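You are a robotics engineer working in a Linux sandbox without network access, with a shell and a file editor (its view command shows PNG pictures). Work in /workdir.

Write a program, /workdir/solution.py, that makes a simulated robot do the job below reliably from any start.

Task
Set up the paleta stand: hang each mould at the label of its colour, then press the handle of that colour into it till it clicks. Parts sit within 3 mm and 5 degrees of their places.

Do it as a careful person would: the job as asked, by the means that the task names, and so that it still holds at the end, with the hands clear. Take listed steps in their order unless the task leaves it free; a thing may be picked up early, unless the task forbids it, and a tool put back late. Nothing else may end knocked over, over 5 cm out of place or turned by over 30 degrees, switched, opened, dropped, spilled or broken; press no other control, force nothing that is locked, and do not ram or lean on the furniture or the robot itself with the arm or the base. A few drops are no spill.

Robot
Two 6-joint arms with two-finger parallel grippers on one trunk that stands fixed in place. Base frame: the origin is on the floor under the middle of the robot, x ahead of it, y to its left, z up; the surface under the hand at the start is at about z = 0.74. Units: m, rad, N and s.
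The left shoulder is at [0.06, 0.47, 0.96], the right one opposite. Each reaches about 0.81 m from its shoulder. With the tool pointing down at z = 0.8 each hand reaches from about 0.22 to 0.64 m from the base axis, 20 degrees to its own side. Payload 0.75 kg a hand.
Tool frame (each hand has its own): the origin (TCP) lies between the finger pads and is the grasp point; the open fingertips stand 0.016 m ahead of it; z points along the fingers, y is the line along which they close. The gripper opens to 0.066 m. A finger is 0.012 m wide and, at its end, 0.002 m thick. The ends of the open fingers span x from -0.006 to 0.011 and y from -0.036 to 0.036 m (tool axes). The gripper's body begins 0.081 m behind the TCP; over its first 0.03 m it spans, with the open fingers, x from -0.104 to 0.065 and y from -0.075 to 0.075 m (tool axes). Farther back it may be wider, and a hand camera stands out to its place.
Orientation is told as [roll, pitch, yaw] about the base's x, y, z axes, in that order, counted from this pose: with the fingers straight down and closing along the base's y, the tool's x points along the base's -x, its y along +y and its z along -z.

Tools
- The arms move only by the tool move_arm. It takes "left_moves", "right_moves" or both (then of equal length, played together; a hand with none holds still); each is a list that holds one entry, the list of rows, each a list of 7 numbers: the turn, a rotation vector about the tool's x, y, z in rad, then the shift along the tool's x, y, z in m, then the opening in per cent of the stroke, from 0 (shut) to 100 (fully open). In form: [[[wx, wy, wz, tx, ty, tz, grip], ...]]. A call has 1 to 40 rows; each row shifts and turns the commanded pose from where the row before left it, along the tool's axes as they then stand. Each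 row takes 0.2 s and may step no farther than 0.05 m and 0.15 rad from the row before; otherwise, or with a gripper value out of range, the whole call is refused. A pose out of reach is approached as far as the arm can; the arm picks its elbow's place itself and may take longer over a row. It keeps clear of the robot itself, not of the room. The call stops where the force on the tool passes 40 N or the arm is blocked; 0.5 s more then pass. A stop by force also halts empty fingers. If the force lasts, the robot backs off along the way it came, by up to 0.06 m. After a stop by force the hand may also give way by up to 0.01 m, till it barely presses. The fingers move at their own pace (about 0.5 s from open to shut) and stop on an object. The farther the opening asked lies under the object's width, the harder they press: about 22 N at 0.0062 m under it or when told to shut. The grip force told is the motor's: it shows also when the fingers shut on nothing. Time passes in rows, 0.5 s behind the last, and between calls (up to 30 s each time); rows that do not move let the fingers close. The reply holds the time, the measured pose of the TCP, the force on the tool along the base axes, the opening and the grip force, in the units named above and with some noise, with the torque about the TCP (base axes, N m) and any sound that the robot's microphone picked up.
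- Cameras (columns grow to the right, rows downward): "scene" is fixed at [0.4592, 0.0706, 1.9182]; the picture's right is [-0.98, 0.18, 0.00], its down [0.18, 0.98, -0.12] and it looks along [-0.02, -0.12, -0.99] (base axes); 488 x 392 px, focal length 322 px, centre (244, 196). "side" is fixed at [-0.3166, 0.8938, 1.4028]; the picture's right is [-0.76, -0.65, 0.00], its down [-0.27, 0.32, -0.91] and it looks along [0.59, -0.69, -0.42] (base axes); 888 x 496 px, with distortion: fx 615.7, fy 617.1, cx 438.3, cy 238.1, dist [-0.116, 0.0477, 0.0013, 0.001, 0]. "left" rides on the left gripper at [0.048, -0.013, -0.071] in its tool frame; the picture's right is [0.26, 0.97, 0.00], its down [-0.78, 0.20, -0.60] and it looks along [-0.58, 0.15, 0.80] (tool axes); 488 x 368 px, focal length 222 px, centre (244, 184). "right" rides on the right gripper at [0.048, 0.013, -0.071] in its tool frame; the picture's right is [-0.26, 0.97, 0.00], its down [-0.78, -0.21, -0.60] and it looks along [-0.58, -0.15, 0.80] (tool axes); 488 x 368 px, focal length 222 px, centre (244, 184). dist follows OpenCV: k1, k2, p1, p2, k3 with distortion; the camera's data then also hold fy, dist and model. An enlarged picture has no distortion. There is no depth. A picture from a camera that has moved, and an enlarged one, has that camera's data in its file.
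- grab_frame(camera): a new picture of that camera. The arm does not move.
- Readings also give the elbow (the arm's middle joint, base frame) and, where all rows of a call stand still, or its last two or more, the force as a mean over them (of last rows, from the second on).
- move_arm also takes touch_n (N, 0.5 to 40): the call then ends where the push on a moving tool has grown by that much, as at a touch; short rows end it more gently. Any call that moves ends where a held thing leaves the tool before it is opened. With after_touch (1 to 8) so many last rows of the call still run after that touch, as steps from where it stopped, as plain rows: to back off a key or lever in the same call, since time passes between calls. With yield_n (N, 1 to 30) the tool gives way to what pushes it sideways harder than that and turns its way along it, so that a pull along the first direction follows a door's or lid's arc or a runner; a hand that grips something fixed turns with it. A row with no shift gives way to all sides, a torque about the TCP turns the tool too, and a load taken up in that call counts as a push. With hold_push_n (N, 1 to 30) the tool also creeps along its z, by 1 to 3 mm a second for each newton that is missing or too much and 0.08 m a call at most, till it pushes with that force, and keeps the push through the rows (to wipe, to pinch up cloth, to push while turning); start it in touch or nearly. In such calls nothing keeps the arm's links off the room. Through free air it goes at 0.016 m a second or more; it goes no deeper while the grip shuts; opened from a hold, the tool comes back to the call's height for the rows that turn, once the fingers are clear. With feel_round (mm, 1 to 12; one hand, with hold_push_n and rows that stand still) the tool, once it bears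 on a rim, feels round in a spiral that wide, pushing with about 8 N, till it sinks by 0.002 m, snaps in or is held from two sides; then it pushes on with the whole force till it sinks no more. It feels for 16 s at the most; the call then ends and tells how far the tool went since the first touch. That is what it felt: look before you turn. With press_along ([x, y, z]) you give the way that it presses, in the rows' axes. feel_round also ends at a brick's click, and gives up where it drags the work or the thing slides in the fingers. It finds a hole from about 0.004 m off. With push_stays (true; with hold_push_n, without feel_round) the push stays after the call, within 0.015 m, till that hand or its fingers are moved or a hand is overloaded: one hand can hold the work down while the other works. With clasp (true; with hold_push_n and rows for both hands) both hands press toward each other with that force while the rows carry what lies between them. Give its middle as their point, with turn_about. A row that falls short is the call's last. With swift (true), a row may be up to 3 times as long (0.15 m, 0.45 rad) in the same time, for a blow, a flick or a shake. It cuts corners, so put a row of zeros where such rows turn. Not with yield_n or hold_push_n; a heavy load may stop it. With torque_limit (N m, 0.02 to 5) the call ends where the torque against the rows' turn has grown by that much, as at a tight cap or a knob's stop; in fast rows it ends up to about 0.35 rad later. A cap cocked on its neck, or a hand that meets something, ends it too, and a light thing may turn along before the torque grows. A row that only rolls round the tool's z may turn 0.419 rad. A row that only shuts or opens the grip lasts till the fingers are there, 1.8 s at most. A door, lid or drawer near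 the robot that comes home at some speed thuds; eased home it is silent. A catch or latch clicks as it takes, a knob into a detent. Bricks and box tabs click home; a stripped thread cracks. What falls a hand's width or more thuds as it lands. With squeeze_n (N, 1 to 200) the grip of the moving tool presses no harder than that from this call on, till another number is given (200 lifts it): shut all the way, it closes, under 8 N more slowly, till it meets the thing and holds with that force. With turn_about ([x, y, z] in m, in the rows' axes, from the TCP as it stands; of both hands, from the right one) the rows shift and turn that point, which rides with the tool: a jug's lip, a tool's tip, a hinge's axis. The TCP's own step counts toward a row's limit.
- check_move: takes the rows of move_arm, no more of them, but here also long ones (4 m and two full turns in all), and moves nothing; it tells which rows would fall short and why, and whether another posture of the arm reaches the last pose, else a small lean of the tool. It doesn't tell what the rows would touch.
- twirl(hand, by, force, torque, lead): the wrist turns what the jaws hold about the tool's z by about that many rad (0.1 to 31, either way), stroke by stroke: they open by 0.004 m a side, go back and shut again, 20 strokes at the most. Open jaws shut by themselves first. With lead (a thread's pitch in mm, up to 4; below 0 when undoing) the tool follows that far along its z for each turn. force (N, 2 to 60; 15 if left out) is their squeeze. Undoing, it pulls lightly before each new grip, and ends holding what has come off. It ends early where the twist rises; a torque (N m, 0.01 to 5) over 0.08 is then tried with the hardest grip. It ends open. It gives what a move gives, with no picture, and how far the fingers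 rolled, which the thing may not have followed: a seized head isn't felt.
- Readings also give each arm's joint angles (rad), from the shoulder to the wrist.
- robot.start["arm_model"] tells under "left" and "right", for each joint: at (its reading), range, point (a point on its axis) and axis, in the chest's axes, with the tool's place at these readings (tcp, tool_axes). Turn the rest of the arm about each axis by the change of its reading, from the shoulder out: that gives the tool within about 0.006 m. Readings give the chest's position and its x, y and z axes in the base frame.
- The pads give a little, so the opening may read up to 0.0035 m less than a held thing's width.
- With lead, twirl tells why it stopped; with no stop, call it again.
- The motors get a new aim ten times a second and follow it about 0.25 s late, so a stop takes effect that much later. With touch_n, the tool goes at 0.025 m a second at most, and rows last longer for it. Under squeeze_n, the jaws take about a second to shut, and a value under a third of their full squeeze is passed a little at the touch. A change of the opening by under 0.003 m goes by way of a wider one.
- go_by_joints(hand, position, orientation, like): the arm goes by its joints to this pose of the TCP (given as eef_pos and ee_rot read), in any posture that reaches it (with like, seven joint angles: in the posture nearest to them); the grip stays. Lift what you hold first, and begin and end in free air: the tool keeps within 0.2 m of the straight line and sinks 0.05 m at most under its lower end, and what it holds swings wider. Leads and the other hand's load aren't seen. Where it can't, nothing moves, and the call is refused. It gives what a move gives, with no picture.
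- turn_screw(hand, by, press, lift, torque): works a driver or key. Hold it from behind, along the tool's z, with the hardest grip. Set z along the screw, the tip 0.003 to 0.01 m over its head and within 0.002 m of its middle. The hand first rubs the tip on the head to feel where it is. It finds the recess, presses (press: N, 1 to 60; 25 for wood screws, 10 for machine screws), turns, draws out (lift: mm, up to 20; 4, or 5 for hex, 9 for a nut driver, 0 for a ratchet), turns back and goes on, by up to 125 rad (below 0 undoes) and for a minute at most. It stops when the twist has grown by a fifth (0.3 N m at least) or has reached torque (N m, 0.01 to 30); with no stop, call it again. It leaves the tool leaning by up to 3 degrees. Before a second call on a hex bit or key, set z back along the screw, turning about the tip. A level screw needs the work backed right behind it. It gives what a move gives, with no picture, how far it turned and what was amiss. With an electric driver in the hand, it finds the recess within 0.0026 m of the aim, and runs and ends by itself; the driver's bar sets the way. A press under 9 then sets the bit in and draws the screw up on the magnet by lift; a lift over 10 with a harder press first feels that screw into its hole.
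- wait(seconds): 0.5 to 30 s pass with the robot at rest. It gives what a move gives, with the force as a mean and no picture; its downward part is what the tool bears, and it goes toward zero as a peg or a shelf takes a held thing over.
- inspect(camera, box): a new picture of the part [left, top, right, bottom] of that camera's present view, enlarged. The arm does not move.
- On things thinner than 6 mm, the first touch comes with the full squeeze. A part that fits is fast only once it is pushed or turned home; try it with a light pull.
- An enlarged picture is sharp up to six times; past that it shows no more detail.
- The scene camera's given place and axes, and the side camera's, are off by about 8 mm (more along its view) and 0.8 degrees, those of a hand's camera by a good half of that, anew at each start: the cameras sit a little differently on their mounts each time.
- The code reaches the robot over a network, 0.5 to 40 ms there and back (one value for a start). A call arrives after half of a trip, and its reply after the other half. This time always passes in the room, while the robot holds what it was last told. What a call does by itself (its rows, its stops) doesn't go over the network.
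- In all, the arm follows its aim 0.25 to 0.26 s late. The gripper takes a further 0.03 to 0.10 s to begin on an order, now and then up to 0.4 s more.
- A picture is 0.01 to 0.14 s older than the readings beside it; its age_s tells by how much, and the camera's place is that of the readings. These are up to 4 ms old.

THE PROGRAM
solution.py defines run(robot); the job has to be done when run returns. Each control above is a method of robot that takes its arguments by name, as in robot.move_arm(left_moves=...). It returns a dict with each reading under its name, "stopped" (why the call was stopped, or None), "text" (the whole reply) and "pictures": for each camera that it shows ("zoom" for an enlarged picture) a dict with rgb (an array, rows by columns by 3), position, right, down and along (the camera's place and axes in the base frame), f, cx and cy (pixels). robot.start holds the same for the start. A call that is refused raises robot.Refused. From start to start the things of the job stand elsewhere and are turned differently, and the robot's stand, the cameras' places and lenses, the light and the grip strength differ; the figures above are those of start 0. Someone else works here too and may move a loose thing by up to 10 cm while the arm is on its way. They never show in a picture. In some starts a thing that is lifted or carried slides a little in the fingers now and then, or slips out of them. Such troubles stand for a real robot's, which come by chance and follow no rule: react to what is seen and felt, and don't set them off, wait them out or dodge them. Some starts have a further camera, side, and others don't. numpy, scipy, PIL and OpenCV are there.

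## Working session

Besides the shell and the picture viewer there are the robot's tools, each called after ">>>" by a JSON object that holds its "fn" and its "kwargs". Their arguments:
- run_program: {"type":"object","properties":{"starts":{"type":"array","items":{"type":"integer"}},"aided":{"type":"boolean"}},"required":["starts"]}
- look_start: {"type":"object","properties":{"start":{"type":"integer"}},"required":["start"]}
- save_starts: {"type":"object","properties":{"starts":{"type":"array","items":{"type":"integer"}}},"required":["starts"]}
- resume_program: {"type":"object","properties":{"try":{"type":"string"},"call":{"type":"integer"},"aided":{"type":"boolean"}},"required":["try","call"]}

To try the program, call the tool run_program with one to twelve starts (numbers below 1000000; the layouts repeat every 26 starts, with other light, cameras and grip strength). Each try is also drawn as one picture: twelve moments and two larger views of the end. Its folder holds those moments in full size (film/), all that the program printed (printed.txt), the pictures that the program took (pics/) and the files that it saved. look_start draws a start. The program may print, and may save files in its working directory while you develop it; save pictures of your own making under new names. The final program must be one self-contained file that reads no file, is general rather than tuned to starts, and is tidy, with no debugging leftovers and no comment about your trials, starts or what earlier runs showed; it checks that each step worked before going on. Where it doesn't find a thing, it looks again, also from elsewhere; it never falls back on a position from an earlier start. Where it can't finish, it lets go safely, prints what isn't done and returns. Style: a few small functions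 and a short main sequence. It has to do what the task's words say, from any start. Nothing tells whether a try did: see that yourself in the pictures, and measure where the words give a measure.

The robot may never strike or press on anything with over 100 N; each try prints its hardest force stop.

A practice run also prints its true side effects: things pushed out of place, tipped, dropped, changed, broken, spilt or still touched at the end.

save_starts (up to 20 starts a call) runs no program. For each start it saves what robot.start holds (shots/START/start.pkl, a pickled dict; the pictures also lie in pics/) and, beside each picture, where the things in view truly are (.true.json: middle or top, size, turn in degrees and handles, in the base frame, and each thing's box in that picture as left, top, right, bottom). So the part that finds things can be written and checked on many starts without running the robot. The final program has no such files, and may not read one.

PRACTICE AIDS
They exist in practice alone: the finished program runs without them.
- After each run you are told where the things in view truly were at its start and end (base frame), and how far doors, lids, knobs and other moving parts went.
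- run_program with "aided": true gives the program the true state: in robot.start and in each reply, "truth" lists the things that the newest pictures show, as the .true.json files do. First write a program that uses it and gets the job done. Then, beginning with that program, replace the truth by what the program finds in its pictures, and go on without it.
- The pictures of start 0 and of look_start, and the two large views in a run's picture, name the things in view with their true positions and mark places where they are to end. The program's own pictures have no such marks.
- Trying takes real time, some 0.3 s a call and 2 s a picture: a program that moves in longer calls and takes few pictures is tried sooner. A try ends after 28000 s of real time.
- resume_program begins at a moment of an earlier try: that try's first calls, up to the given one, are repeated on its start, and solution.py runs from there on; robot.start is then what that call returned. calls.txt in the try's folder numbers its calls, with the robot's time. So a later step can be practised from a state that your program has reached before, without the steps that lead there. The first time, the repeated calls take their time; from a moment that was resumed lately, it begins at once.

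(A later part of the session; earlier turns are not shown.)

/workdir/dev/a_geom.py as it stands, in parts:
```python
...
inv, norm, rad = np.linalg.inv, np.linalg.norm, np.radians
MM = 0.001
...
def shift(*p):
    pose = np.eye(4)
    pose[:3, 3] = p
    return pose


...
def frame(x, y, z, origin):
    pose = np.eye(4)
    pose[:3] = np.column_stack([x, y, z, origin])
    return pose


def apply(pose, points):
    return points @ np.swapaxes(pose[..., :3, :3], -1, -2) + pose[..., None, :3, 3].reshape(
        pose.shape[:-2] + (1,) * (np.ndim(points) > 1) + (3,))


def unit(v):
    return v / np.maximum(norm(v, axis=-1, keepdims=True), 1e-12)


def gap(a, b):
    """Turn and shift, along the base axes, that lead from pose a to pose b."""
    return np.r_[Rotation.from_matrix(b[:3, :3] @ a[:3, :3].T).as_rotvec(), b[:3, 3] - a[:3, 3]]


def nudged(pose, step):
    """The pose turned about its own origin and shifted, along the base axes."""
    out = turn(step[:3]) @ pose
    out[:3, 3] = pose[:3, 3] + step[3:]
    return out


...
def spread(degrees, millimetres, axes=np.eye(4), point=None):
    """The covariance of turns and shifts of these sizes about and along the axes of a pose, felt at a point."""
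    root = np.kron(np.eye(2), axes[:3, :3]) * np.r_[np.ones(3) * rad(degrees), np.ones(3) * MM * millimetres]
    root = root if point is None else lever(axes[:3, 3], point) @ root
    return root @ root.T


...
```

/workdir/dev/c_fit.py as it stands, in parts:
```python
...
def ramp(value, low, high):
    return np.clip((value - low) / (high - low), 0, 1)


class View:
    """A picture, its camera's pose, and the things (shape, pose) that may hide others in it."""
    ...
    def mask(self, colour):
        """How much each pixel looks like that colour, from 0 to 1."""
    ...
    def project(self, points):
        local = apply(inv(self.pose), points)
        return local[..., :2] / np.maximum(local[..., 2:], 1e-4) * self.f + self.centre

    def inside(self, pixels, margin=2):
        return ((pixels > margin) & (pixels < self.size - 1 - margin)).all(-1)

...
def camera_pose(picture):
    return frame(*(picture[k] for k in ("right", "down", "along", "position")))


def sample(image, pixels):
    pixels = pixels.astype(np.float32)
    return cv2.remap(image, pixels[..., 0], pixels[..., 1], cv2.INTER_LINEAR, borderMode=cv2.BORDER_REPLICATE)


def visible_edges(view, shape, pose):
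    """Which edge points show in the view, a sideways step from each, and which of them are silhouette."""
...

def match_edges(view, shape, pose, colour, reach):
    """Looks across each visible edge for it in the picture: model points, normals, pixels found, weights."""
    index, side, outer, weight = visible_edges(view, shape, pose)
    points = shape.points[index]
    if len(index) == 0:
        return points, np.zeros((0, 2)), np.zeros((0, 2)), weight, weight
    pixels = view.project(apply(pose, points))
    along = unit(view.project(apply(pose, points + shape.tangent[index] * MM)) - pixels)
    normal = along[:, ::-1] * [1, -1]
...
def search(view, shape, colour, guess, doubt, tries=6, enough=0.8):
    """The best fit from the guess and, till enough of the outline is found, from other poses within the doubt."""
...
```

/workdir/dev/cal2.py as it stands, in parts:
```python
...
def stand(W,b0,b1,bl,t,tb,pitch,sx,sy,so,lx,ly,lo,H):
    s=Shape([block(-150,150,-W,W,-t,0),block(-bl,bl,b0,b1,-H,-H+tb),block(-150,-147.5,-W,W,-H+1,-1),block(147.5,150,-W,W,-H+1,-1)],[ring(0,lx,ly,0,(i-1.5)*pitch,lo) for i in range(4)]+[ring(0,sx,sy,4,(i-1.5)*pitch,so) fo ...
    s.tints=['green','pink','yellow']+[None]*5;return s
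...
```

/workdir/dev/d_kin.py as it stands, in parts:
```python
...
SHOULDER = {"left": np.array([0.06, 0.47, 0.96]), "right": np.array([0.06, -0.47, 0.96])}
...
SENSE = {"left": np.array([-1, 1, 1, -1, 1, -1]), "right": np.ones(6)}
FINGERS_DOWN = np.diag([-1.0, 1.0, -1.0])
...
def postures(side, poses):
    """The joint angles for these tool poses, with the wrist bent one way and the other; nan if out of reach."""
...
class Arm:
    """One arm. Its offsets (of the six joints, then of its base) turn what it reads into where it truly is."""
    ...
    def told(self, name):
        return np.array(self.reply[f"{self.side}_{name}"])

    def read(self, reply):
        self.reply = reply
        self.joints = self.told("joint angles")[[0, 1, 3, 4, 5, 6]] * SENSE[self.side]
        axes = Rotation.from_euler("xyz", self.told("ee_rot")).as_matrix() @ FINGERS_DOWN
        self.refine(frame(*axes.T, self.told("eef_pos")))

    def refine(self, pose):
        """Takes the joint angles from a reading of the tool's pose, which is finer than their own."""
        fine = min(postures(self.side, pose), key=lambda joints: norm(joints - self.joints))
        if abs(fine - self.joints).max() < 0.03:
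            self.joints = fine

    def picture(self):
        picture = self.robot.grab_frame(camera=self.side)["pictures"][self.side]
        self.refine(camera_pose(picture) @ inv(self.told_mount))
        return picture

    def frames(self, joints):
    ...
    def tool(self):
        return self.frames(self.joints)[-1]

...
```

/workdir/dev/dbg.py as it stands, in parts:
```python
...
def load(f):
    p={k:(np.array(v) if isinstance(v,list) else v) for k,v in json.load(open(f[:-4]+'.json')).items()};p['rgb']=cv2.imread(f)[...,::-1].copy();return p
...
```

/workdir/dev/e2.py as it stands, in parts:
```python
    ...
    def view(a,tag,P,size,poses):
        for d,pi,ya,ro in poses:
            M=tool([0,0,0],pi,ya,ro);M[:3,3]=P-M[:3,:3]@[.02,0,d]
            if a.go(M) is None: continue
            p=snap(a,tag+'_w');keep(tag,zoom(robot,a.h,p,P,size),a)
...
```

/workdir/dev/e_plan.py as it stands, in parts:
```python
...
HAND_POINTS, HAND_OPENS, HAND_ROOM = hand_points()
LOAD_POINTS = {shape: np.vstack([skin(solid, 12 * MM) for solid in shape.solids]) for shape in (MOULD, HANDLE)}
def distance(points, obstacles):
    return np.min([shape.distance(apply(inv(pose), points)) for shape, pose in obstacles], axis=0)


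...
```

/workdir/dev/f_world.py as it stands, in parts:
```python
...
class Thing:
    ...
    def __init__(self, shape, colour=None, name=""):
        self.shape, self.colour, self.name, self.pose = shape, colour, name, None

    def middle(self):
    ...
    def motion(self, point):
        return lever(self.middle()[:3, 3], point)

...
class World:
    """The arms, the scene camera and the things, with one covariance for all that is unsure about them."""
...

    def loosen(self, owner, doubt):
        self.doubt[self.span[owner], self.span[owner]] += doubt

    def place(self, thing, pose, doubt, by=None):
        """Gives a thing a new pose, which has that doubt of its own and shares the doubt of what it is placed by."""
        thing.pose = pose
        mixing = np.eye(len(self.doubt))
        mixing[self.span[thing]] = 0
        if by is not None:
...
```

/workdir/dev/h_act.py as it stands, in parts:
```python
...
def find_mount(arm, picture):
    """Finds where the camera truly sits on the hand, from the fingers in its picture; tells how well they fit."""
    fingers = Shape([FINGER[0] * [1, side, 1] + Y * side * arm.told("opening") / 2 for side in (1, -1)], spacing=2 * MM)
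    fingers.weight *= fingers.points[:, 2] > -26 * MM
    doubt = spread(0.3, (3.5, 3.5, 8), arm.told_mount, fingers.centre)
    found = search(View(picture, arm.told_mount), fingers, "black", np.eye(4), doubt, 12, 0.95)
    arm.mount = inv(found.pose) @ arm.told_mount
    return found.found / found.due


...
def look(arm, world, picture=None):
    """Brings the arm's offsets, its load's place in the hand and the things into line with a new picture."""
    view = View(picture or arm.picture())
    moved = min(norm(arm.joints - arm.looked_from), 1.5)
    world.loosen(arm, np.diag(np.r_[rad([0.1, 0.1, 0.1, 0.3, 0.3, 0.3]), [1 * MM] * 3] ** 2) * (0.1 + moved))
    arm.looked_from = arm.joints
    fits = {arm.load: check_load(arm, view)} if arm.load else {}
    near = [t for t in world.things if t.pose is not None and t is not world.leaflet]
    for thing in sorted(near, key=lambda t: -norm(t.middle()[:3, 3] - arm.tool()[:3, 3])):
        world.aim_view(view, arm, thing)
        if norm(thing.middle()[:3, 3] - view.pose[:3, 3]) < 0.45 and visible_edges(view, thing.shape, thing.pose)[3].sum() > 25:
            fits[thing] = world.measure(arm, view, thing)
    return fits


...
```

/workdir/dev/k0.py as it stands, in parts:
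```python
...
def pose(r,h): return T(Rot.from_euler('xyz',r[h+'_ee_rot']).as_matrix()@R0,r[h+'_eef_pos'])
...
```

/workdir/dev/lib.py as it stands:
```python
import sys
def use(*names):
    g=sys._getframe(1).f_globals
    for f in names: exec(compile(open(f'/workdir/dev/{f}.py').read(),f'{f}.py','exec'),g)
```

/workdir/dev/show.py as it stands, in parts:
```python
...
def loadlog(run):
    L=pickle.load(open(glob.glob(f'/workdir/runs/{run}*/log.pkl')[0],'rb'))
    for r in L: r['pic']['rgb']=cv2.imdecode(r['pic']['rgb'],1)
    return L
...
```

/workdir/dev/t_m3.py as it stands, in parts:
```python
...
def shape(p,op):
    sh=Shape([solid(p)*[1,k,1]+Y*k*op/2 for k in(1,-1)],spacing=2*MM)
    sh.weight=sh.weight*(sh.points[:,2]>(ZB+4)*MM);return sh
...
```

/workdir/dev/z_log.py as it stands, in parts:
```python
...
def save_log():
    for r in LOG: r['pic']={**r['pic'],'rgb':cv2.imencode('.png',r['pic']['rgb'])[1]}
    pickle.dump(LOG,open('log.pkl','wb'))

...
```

View /workdir/tmp/a.png

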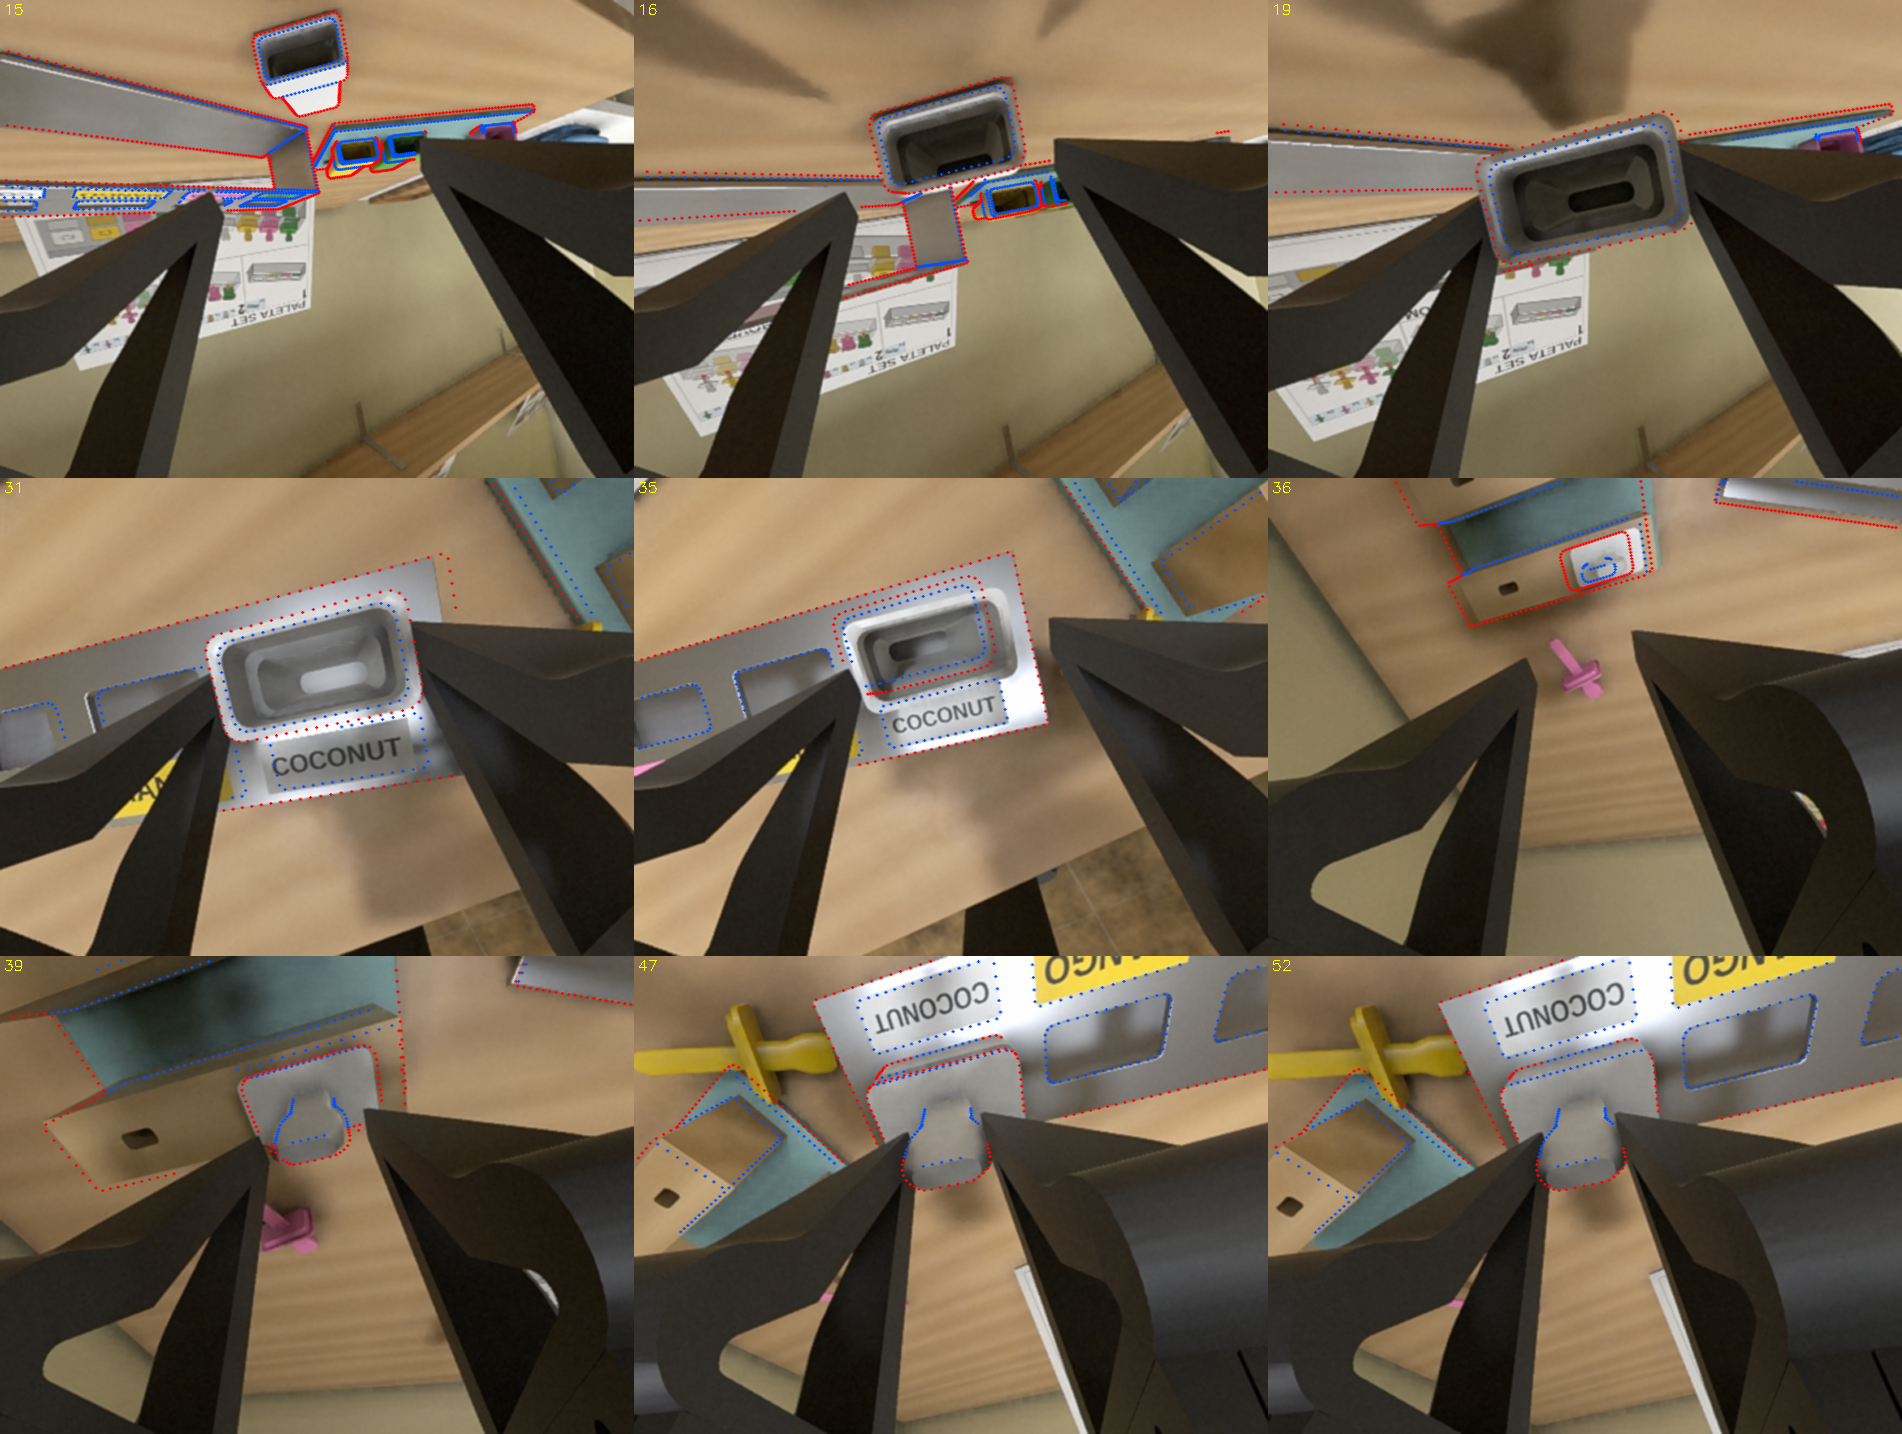

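```bash
cd /workdir/dev; python3 - <<'E'
s=open('c_fit.py').read()
i=s.index('def match_edges(')
s=s[:i]+'''def edge_marks(view, pixels, normal, tints, reach):
    """The four plainest edges across each of these outline pixels: how far off, and how far to be trusted.

    An edge at which the pixel's own colour ends is trusted most.
    """
    steps = np.arange(-reach - 3, reach + 4)
    line = pixels[:, None] + normal[:, None] * steps[:, None]
    rgb = np.sqrt(sample(view.rgb, line) + 0.02)
    slope = norm(rgb[:, 2:] - rgb[:, :-2], axis=2)
    trust = np.full((len(pixels), len(steps) - 6), 0.5)
    for tint in set(tints) - {None}:
        own = sample(view.mask(tint), line[tints == tint])
        inner, outer = (own[:, :-6] + own[:, 1:-5]) / 2, (own[:, 5:-1] + own[:, 6:]) / 2
        trust[tints == tint] = np.maximum(inner - outer, 0.15 + 0.35 * inner if tint == "white" else 0.15 * inner)
    before, here, after = slope[:, 1:-3], slope[:, 2:-2], slope[:, 3:-1]
    trust *= (here >= before) * (here > after) * ramp(here, 0.015, 0.08) * view.inside(line[:, 3:-3], 1)
    offsets = steps[3:-3] + 0.5 * (after - before) / np.maximum(2 * here - before - after, 1e-6)
    best = np.argsort(-trust * (0.3 + here) * np.exp(-(steps[3:-3] / reach) ** 2), axis=1)[:, :4]
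    return np.clip(np.take_along_axis(offsets, best, 1), -reach, reach), np.take_along_axis(trust, best, 1)


def outline(view, shape, pose, colour, reach):
    """For each visible edge point: how a turn and shift of the shape move it sideways in the picture,
    the edges that lie near it there, its weight, and whether an edge has to show there."""
    index, side, outer, weight = visible_edges(view, shape, pose)
    if not len(index):
        return np.zeros((0, 6)), np.zeros((0, 4)), np.zeros((0, 4)), weight, outer
    points = apply(pose, shape.points[index])
    pixels, ahead, beside = (view.project(points + step @ pose[:3, :3].T * MM) for step in (0 * side, shape.tangent[index], side))
    normal = unit(ahead - pixels)[:, ::-1] * [1, -1]
    normal *= np.sign(((beside - pixels) * normal).sum(1))[:, None]
    due = outer | (shape.tag[index] >= 0)
    tints = np.where(due, np.array([*shape.tints, None, colour], object)[shape.tag[index]], None)
    local = apply(inv(view.pose), points)
    pull = np.c_[normal, -(normal * local[:, :2]).sum(1) / local[:, 2]] * view.f / local[:, 2:] @ view.pose[:3, :3].T
    slope = np.c_[np.cross(points - apply(pose, shape.centre), pull), pull]
    return slope, *edge_marks(view, pixels, normal, tints, reach), weight, due


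Fit = collections.namedtuple("Fit", "pose doubt found due")


def fit(view, shape, colour, guess, doubt, reach=20, starts=60):
    """Moves the shape onto its edges in the view, from many starts within the covariance doubt round the guess.

    Gives the pose, the doubt that is left, how much outline was found, and how much should be visible.
    """
    centre, stiff = shift(*shape.centre), inv(doubt)
    scatter = np.random.default_rng(0).standard_normal((starts, 6)) @ np.linalg.cholesky(doubt).T
    middle = guess @ centre
    for reach, count, blurs in ((reach, starts, (5, 3.5, 2.5, 1.7, 1.2)), (8, starts // 4, (3, 2, 1.4, 1)), (4, 1, (1.3, 1, 0.8))):
        slope, offsets, trust, weight, due = outline(view, shape, middle @ inv(centre), colour, reach)
        back, steps = gap(middle, guess @ centre), scatter[:max(count, 1)]
        size = np.sqrt(np.square(steps @ slope.T).sum(1) / (len(slope) + 1) + 1e-9)
        steps = steps * (np.linspace(0, 0.55 * reach, len(steps)) / size).clip(0, 4)[:, None]
        for blur in blurs:
            near = trust * np.exp(-0.5 * ((offsets - (steps @ slope.T)[..., None]) / blur) ** 2)
            target, best = (near ** 2 * offsets).sum(2) / ((near ** 2).sum(2) + 1e-12), near.max(2)
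            weighed = slope.T * (best * weight)[:, None] / (1 + blur ** 2)
            left = inv(weighed @ slope + stiff)
            steps = (left @ (weighed @ target[..., None] + (stiff @ back)[:, None]))[..., 0]
        k = (best @ weight - 0.12 * (((steps - back) @ stiff) * (steps - back)).sum(1)).argmax()
        middle = nudged(middle, steps[k])
    found = ((trust > 0.04) & (abs(offsets - (slope @ steps[k])[:, None]) < 1.5)).any(1)
    return Fit(middle @ inv(centre), left[k], weight @ (found & due), weight @ due)
'''
open('c_fit.py','w').write(s)
s=open('f_world.py').read().replace("found = search(","found = fit(")
open('f_world.py','w').write(s)
s=open('h_act.py').read().replace('search(View(picture, arm.told_mount), fingers, "black", np.eye(4), doubt, 12, 0.95)','fit(View(picture, arm.told_mount), fingers, "black", np.eye(4), doubt, 45, 200)').replace("found = search(","found = fit(")
open('h_act.py','w').write(s)
s=open('d_kin.py').read()
s=s.replace('''        self.joints = self.told("joint angles")[[0, 1, 3, 4, 5, 6]] * SENSE[self.side]
        axes = Rotation.from_euler("xyz", self.told("ee_rot")).as_matrix() @ FINGERS_DOWN
        self.refine(frame(*axes.T, self.told("eef_pos")))

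    def refine(self, pose):
        """Takes the joint angles from a reading of the tool's pose, which is finer than their own."""
        fine = min(postures(self.side, pose), key=lambda joints: norm(joints - self.joints))
        if abs(fine - self.joints).max() < 0.03:
            self.joints = fine

    def picture(self):
        picture = self.robot.grab_frame(camera=self.side)["pictures"][self.side]
        self.refine(camera_pose(picture) @ inv(self.told_mount))
        return picture
''','''        coarse = self.told("joint angles")[[0, 1, 3, 4, 5, 6]] * SENSE[self.side]
        axes = Rotation.from_euler("xyz", self.told("ee_rot")).as_matrix() @ FINGERS_DOWN
        fine = min(postures(self.side, frame(*axes.T, self.told("eef_pos"))), key=lambda joints: norm(joints - coarse))
        self.joints = fine if abs(fine - coarse).max() < 0.05 else coarse

    def picture(self):
        return self.robot.grab_frame(camera=self.side)["pictures"][self.side]
''')
open('d_kin.py','w').write(s)
E
cat > t_m4.py <<'E'
from lib import use
use('a_geom','b_shapes','c_fit','d_kin','e_plan','f_world','h_act','dbg')
class Rb: pass
R=[];t0=time.time()
for s in range(26):
    rb=Rb();rb.start=pickle.load(open(f'/workdir/shots/{s}/start.pkl','rb'))
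    for side in SHOULDER:
        a=Arm(rb,side);R.append(find_mount(a,rb.start['pictures'][side]))
print(np.array(R),time.time()-t0)
E
python3 t_m4.py
cat > replay.py <<'E'
from lib import use
use('a_geom','b_shapes','c_fit','d_kin','e_plan','f_world','h_act','truth','dbg','z_log')
from show import loadlog
import os
class Rb: pass
run=sys.argv[1];L=loadlog(run);rb=Rb();rb.start=pickle.load(open('/workdir/shots/0/start.pkl','rb'))
M=pickle.load(open(glob.glob(f'/workdir/runs/{run}*/moves.pkl')[0],'rb'))
w=World(rb);arms={a.side:a for a in w.arms};names={t.name:t for t in w.things}
for n,p in L[0]['prior'].items():
    if p is not None: w.place(names[n],p,spread((.1,.1,.5),(.7,.7,.3)) if 'handle' not in n else spread(2,2))
for i,r in enumerate(L[:55]):
    a=arms[r['side']];m=[m for m in M if m['look']<=i and m['side']==a.side]
    a.joints=m[-1]['q'] if m else r['joints'];a.mount=r['mount'];a.reply={**a.reply,a.side+'_opening':r['opening']}
    if r['load'] and not a.load:
        p=names[r['load']];a.load=p;a.grip=inv(last)@p.pose;p.pose=None
    if a.load and not r['load']:
        p=a.load;a.load=None;w.place(p,last@a.grip,spread(3,2),a)
    look(a,w,r['pic']);last=a.tool()
os.makedirs('/workdir/runs/999',exist_ok=True);os.chdir('/workdir/runs/999');save_log()
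print(w.stand.pose[:3,3]*1000)
E
python3 replay.py 018 | cut -c1-150 | sed 's/  */ /g; s/F \[.*\]//; s/ t0 / /'
```

```text
[1.   0.99 0.99 0.99 0.99 0.99 0.99 1.   1.   0.99 1.   0.99 1.   0.98 1.   1.   1.   0.99 1.   1.   0.99 0.98 1.   0.99 0.99 1.   1.   1.   1.   1.   1.   0.98 1.
 0.99 0.98 1.   1.   1.   1.   1.   1.   1.   1.   1.   1.   1.   1.   1.   0.98 0.99 1.   1.  ] 3.442023992538452
L0 l d [ 1.4 -1. -1.4 3.1 -3. 0.5] st:155/168 gm:110/114 ym:101/111 grip  0.2s
L1 l d [0. 0. 0. 0. 0. 0.] grip  0.0s
L2 r d [ 1.7 -1.3 -2.3 0.3 6.6 2.2] st:204/214 ho:83/96 wh:77/78 grip  0.1s
L3 r d [-0. -0.3 0.1 -1.2 0.3 0.9] st:124/128 ho:89/97 wh:81/81 grip  0.1s
L4 l d [-0.1 -0.3 -0. -1.2 3.5 0.2] ym:89/92 bo:89/90 pm:85/87 gm:85/90 wm:88/89 grip  0.1s
L5 l d [ 0.2 -0.1 0. -0.6 -0.7 -0. ] ym:23/27 gm:61/63 pm:32/32 bo:37/37 wm:87/91 grip  0.1s
L6 l d [ 0. -0.1 -0. -0.1 -0.1 -0.1] gm:52/53 wm:88/89 grip  0.0s
L7 l d [ 0. -0. 0. 0.1 0.1 0.1] gm:43/43 wm:85/88 grip  0.0s
L8 l d [-0. -0. -0.1 -0. -0.5 -0.2] wm:74/77 ym:22/29 gm:44/45 pm:37/37 grip [-0.1 0. 0. -0.1 0.2 -0.2]  0.1s
L9 l d [ 0.4 0.6 -0.2 -0.3 0.3 -0.6] wm:76/77 st:249/254 grip [-0. -0.3 0.1 0. 0.1 -0.3]  0.1s
L10 l d [ 0.1 0.3 0.1 -2.4 0.8 -1.2] wm:77/77 st:26/26 grip [ 0.1 -0. 0.1 -0. 0.1 -0.1]  0.0s
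L11 l d [-0. -0. -0. 0.1 -0. 0.1] wm:78/78 st:25/25 grip [ 0. -0. 0. -0. 0. -0.1]  0.0s
L12 l d [-0. -0. 0. 0. -0. 0.] wm:77/78 st:26/26 grip [ 0. -0. 0. -0. 0. -0.1]  0.0s
L13 l d [-0.1 -0.1 -0. 1.4 -0.6 2.2] wm:76/78 st:21/21 grip [-0. 0. -0. -0. 0.1 -0. ]  0.0s
L14 l d [ 0.1 0.4 -0. -2.1 0.2 0.4] st:25/25 wm:88/91 grip  0.1s
L15 r d [-0.7 1.5 -0. -3.1 -4.2 -2.6] ym:104/118 st:355/389 wm:105/116 grip  0.2s
L16 r d [ 0. 0.5 0. -1.7 -0.7 -0.9] bo:8/21 gm:18/27 ym:77/111 st:128/136 wm:91/103 grip  0.1s
L17 r d [ 0.1 0. -0. -0.5 -0.5 -0.2] gm:17/20 ym:38/60 st:87/102 wm:93/101 grip  0.1s
L18 r d [-0. -0. 0.1 -0.3 -0.2 -0.2] st:69/81 wm:88/101 grip  0.1s
L19 r d [ 0. -0.1 -0.1 1.2 -0.5 0.5] wm:94/100 bo:12/37 st:67/69 grip [ 0. 0.1 0. -0.1 -0.3 -0.1]  0.1s
L20 r d [-0.9 0.2 0.5 -1.7 -1.1 -1.9] wm:83/101 ho:67/77 wh:32/32 st:90/91 grip [-0.1 -0. -0. 0. -0.2 -0.2]  0.1s
L21 r d [ 0. -0. 0.2 1.6 -0.8 -0.5] wm:90/101 ho:25/25 st:123/128 grip [-0.1 -0.2 -0. 0. -0.2 -0.1]  0.1s
L22 r d [ 0. 0.1 0. 0. -0.3 -0.2] wm:92/101 ho:25/25 st:127/128 grip [-0.1 -0. -0. 0. -0.1 -0.1]  0.1s
L23 r d [ 0. 0. -0. 0.2 -0.2 -0.2] wm:91/101 ho:25/25 st:126/126 grip [-0.1 -0. -0. 0. -0.1 -0.1]  0.1s
L24 r d [ 0. 0. -0. 0.1 -0.3 0. ] wm:91/101 ho:25/25 st:135/142 grip [-0. -0. -0. 0. -0.1 -0. ]  0.1s
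L25 r d [ 0. 0. 0. -0. -0.1 -0. ] wm:92/101 ho:26/26 st:136/144 grip [-0. -0.1 0. 0. -0. -0. ]  0.1s
L26 r d [-0. 0. -0. 0. 0.1 -0.6] wm:90/101 ho:7/21 st:103/109 grip [ 0. -0. 0. 0. -0. -0.]  0.1s
L27 r d [ 0. 0. -0. 0.1 -0. -0.3] wm:88/100 ho:5/21 st:103/105 grip [ 0. 0. 0. 0. -0. -0.]  0.1s
L28 r d [ 0. 0. -0. -0.1 -0.1 -0.1] wm:88/100 ho:9/21 st:104/107 grip [ 0. 0.1 0. 0. 0. -0. ]  0.1s
L29 r d [ 0. 0. -0. -0.1 -0. -0.1] wm:89/100 ho:5/21 st:106/107 grip [ 0. 0.1 0. 0. 0. -0. ]  0.1s
L30 r d [ 0. -0. -0. -0. 0.1 -0. ] wm:89/100 ho:5/21 st:106/107 grip [ 0. 0.1 0. 0. 0. -0. ]  0.1s
L31 r d [ 0. 0. 0.1 0.1 0.1 -0.6] wm:89/101 ho:0/18 st:108/124 grip [-0. -0.3 -0. 0. -0. 0. ]  0.1s
L32 r d [ 0.1 -0. 0.1 0.4 0.7 0.2] wm:88/101 ho:0/17 st:115/126 grip [-0. -0.2 -0. 0. -0. 0. ]  0.1s
L33 r d [ 0.1 0. 0. 0. 0.7 -0.3] wm:85/101 ho:0/17 st:112/126 grip [-0. -0.1 -0. 0. -0. 0. ]  0.1s
L34 r d [ 0.4 -0. -0. 0.1 1.4 -0.1] wm:84/101 ho:17/17 st:100/123 grip [ 0. -0.1 0. 0. -0. 0. ]  0.1s
L35 r d [ 0. 0.1 -0.4 -0.6 -0.2 0.6] ho:22/22 st:107/155 wm:64/97 grip  0.1s
L36 r d [-0.2 -0.2 -0.5 -3.5 -7.6 1.9] st:42/43 ho:35/77 wh:63/65 grip  0.1s
L37 r d [-0.5 -0.6 0.8 -0.1 0.4 -2.1] ho:49/63 wh:58/59 grip  0.1s
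L38 r d [-0. 0. 0.2 -0.2 0.2 0.2] st:21/23 ho:50/65 wh:62/62 grip  0.1s
L39 r d [ 0. 0.1 -0.2 0.7 -0.2 0. ] ho:43/57 wh:28/58 grip  0.0s
L40 r d [ 0. 0.1 -0.2 0.1 -0.4 -0.1] ho:34/46 wh:24/52 grip  0.1s
L41 r d [ 0.1 0. 0.2 -0.2 0.2 0.4] wh:51/53 st:30/31 ho:47/55 grip [ 0.4 -0.3 0.9 -0.2 -1.6 -1.4]  0.1s
L42 r d [-0.1 -0.1 -0.2 -3. -0. 2.5] wh:55/57 ho:75/92 st:190/249 wm:61/97 grip [-0.1 0.2 -0.2 0.1 -0. 0.1]  0.1s
L43 r d [-0.2 0.1 -0.2 0.5 -0.4 -2.3] wh:54/56 ho:46/86 st:132/182 wm:19/45 grip [-0.1 -0. -0. -0. -0. 0. ]  0.1s
L44 r d [-0.1 -0.1 -0. -0.2 0.2 -0.9] wh:52/56 ho:44/86 st:131/177 wm:18/45 grip [-0.1 0. -0. -0. -0. 0. ]  0.1s
L45 r d [-0.1 -0. -0. -0.1 -0.2 -0.4] wh:55/56 ho:60/99 st:131/173 wm:19/42 grip [-0.1 0. -0. -0. -0. 0. ]  0.1s
L46 r d [ 0. 0. -0.1 0.4 0.2 -0.5] wh:54/56 ho:36/49 st:97/148 wm:13/31 grip [-0. -0.1 0. 0. 0. -0.1]  0.1s
L47 r d [-0. 0. -0. 0.5 0.4 -0.3] wh:55/56 ho:19/39 st:79/130 grip [-0. 0.1 -0.1 0.1 0. -0. ]  0.1s
L48 r d [-0. 0. 0. 0.1 0.3 -0.3] wh:55/56 ho:18/38 st:77/128 grip [-0. 0.1 -0.1 0. 0. -0. ]  0.1s
L49 r d [-0.1 0.1 -0.1 -0.2 -0.1 0.1] wh:54/58 ho:19/37 st:77/126 grip [-0. 0.3 -0.1 0.1 0. 0. ]  0.1s
L50 r d [-0. 0. 0. 0.1 0.3 -0.1] wh:51/56 ho:16/37 st:76/125 grip [-0. -0.1 -0. -0.1 0. -0. ]  0.1s
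L51 r d [-0. -0. 0. 0.4 0.1 -0.2] wh:55/56 ho:15/36 st:74/125 grip [-0. -0.1 -0. -0. 0. -0. ]  0.1s
L52 r d [-0. 0. 0. 0. 0.2 -0.4] wh:49/60 ho:17/36 st:76/123 grip [ 0.4 5.8 -0. 4.5 -0. -0.3]  0.1s
L53 r d [ 0. -0. 0. 0.4 0.1 -0.2] wh:49/59 ho:16/35 st:74/124 grip [ 0.1 0. 0.1 0. -0.1 -0.1]  0.1s
L54 r d [ 0. -0.1 -0. 0.7 0.1 -0. ] wh:52/60 ho:13/34 st:71/122 grip [ 0.1 0.3 0.2 0.1 -0.1 0.1]  0.1s
[502.95 -72.75 739.67]
```

```bash
cd /workdir/dev; python3 - <<'E'
s=open('f_world.py').read()
s=s.replace('''        self.shape, self.colour, self.name, self.pose = shape, colour, name, None
''','''        self.shape, self.colour, self.name = shape, colour, name
        self.pose = self.carrier = None
''')
s=s.replace('''    def loosen(self, owner, doubt):
        self.doubt[self.span[owner], self.span[owner]] += doubt
''','''    def loosen(self, owner, doubt):
        """Adds to the doubt about an arm or a thing, and about all that this thing carries."""
        effect = np.eye(len(self.doubt))[:, self.span[owner]]
        for thing in self.things:
            if thing.carrier is owner:
                effect[self.span[thing]] = owner.motion(thing.middle()[:3, 3])
        self.doubt += effect @ doubt @ effect.T
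''')
open('f_world.py','w').write(s)
s=open('h_act.py').read()
s=s.replace('''    near = [t for t in world.things if t.pose is not None and t is not world.leaflet]
''','''    near = [t for t in world.things if t.pose is not None and t is not world.leaflet]
    hand = apply(arm.tool(), np.vstack([HAND_POINTS + HAND_OPENS * arm.told("opening")] + (
        [apply(arm.grip, LOAD_POINTS[arm.load.shape])] if arm.load else [])))
    for thing in near:
        if distance(hand, [(thing.shape, thing.pose)]).min() < 6 * MM:
            world.loosen(thing, spread((0.1, 0.1, 0.5), (1.5, 1.5, 0.1)) if thing.shape not in LOAD_POINTS else spread(1, 0.7))
''')
open('h_act.py','w').write(s)
s=open('replay.py').read()
s=s.replace("w.place(p,last@a.grip,spread(3,2),a)","w.place(p,last@a.grip,spread(3,2),a);p.carrier=w.stand if i>20 else None")
open('replay.py','w').write(s)
E
python3 replay.py 018 | cut -c1-150 | sed 's/  */ /g; s/F \[.*\]//; s/ t0 / /' | tail -n 28; python3 show.py 999 19 34 35 39 40 52
```

```text
L28 r d [ 0. -0. -0. -0. -0. -0.] wm:88/100 ho:6/20 st:102/106 grip [ 0. 0. 0. 0. -0. -0.]  0.1s
L29 r d [ 0. 0. -0. -0. -0. -0.1] wm:89/100 ho:4/21 st:106/107 grip [ 0. 0. 0. 0. 0. -0.]  0.1s
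L30 r d [ 0. -0. -0. 0. 0. -0.] wm:89/100 ho:4/21 st:105/107 grip [ 0. 0. 0. 0. 0. -0.]  0.1s
L31 r d [ 0.6 0.1 -0.1 -0.7 3.1 -1.4] wm:89/101 ho:16/16 st:117/123 grip [-0. -0.3 -0. 0. -0. 0. ]  0.1s
L32 r d [ 0. -0. -0. 0.2 -0.1 0.2] wm:88/101 ho:16/16 st:114/125 grip [-0. -0.2 -0. 0. -0. 0. ]  0.1s
L33 r d [ 0.1 0. -0. 0. 0.3 -0.3] wm:85/101 ho:17/17 st:116/125 grip [-0. -0.1 -0. 0. -0. 0. ]  0.1s
L34 r d [-0. -0. -0.1 0.2 -0.2 0.2] wm:84/101 ho:17/17 st:111/123 grip [ 0. -0.1 0. 0. -0. 0. ]  0.1s
L35 r d [ 0. 0. -0.2 -0.3 -0.4 0.2] ho:22/23 st:131/157 wm:66/102 grip  0.1s
L36 r d [-0.1 -0.1 -0.3 -2.2 -8.1 0.4] st:42/43 ho:29/77 wh:65/65 grip  0.1s
L37 r d [-0.5 -0.7 0.8 -0.2 1.2 0.1] ho:52/61 wh:58/59 grip  0.0s
L38 r d [-0.1 0. 0.1 -0.1 0.2 0.2] st:24/24 ho:50/65 wh:62/62 grip  0.1s
L39 r d [-0. 0.1 -0.2 0.7 0.1 -0.1] ho:43/57 wh:56/57 grip  0.0s
L40 r d [-0. 0.1 -0.2 0.1 -0.5 -0.2] ho:36/46 wh:53/53 grip  0.0s
L41 r d [ 0. 0. 0.2 -0.2 0.2 0.4] wh:54/57 st:32/32 ho:49/56 grip [ 0. -0. 0.2 0.1 0.2 -0.1]  0.1s
L42 r d [-0.3 -0.1 -0.3 -3. 0.7 1.1] wh:55/57 ho:75/92 st:234/255 wm:51/102 grip [ 0. 0.2 -0.1 0.2 0.1 0.1]  0.1s
L43 r d [ 0.1 -0. -0.3 1.4 1.2 -2. ] wh:54/56 ho:39/86 st:186/187 wm:30/60 grip [ 0. -0.1 0.1 0. 0.1 -0. ]  0.1s
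L44 r d [-0.3 -0.1 -0.1 -0.9 0. 0.8] wh:52/56 ho:77/100 st:176/191 wm:32/60 grip [ 0. -0. 0.1 0. 0.1 -0. ]  0.1s
L45 r d [-0.1 -0. -0. -0.3 -0.3 -0.1] wh:55/56 ho:58/85 st:180/186 wm:29/59 grip [ 0. -0. 0. 0. 0.1 -0. ]  0.1s
L46 r d [-0.1 -0. 0. -0.1 -0.3 -1.3] wh:53/56 ho:37/49 st:143/157 wm:33/44 grip [ 0. -0.1 0.1 0. 0. -0.1]  0.1s
L47 r d [ 0. -0.1 0.1 -0.1 -0.3 -0.1] wh:56/57 ho:25/39 st:120/138 wm:40/46 grip [ 0. 0.1 -0.1 0.1 0. -0. ]  0.1s
L48 r d [ 0. -0.1 0. -0.2 -0.2 -0.2] wh:56/57 ho:23/39 st:120/138 wm:33/44 grip [ 0. 0.1 -0. 0.1 0. -0. ]  0.1s
L49 r d [ 0. -0.1 0.1 -0.3 -0.2 0.1] wh:54/58 ho:24/37 st:119/135 wm:28/39 grip [-0. 0.3 -0.1 0.2 0. 0. ]  0.1s
L50 r d [ 0. -0. 0.1 -0.3 -0.1 -0. ] wh:52/56 ho:20/37 st:116/133 wm:28/35 grip [ 0. -0.1 -0. -0.1 0. -0. ]  0.1s
L51 r d [ 0.1 -0.1 0.1 0.2 0.4 -0.5] wh:55/56 ho:19/36 st:118/132 wm:28/39 grip [ 0. -0.1 0. -0. 0. -0. ]  0.1s
L52 r d [ 0. -0. 0.1 -0.1 0.1 -0.7] wh:49/60 ho:23/36 st:116/132 grip [ 0.5 5.8 -0. 4.6 0. -0.3]  0.1s
L53 r d [ 0.1 -0.1 0.1 0.1 0.2 -0.2] wh:50/59 ho:21/36 st:117/131 grip [ 0.1 0. 0.1 0. -0. -0.1]  0.1s
L54 r d [ 0.1 -0.2 0.1 0.5 0.5 -0.1] wh:49/60 ho:20/36 st:117/131 grip [ 0.1 0.3 0.1 0.1 -0.1 0. ]  0.1s
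[499.7 -79.02 739.87]
```

View /workdir/tmp/a.png

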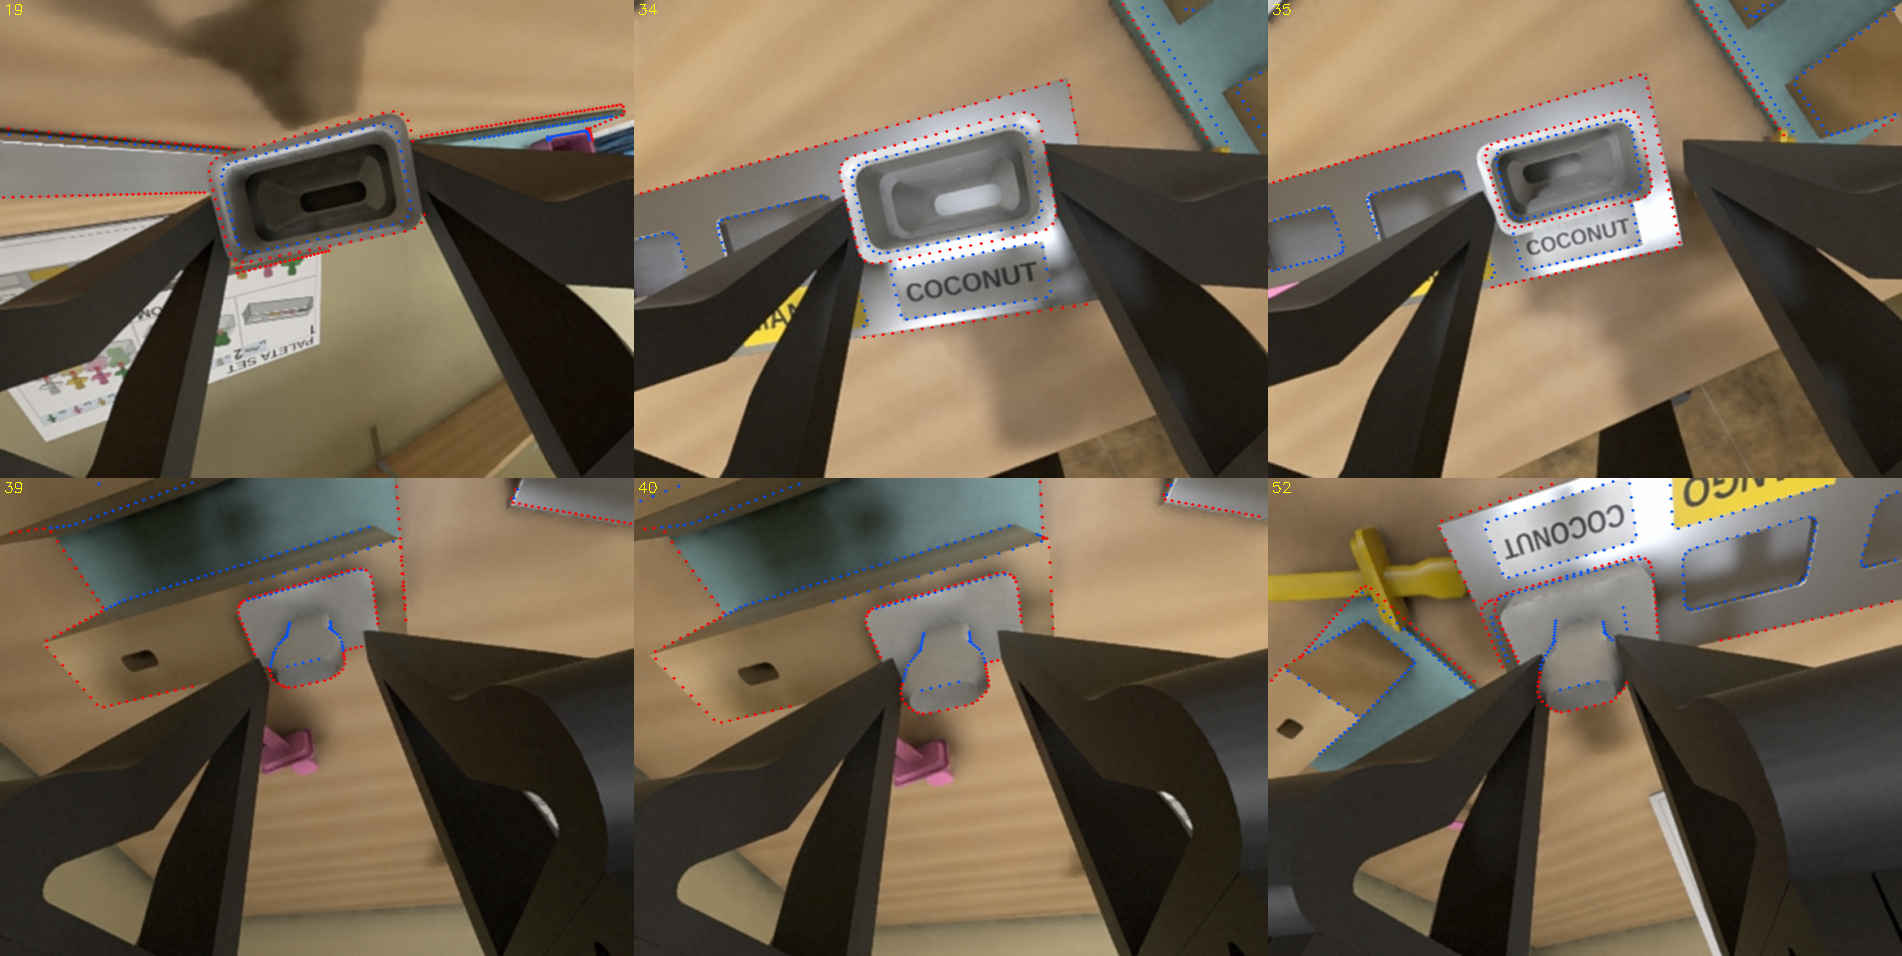

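```bash
cd /workdir/dev; python3 show.py 999 28 37 42 45
```

```text
(no output)
```

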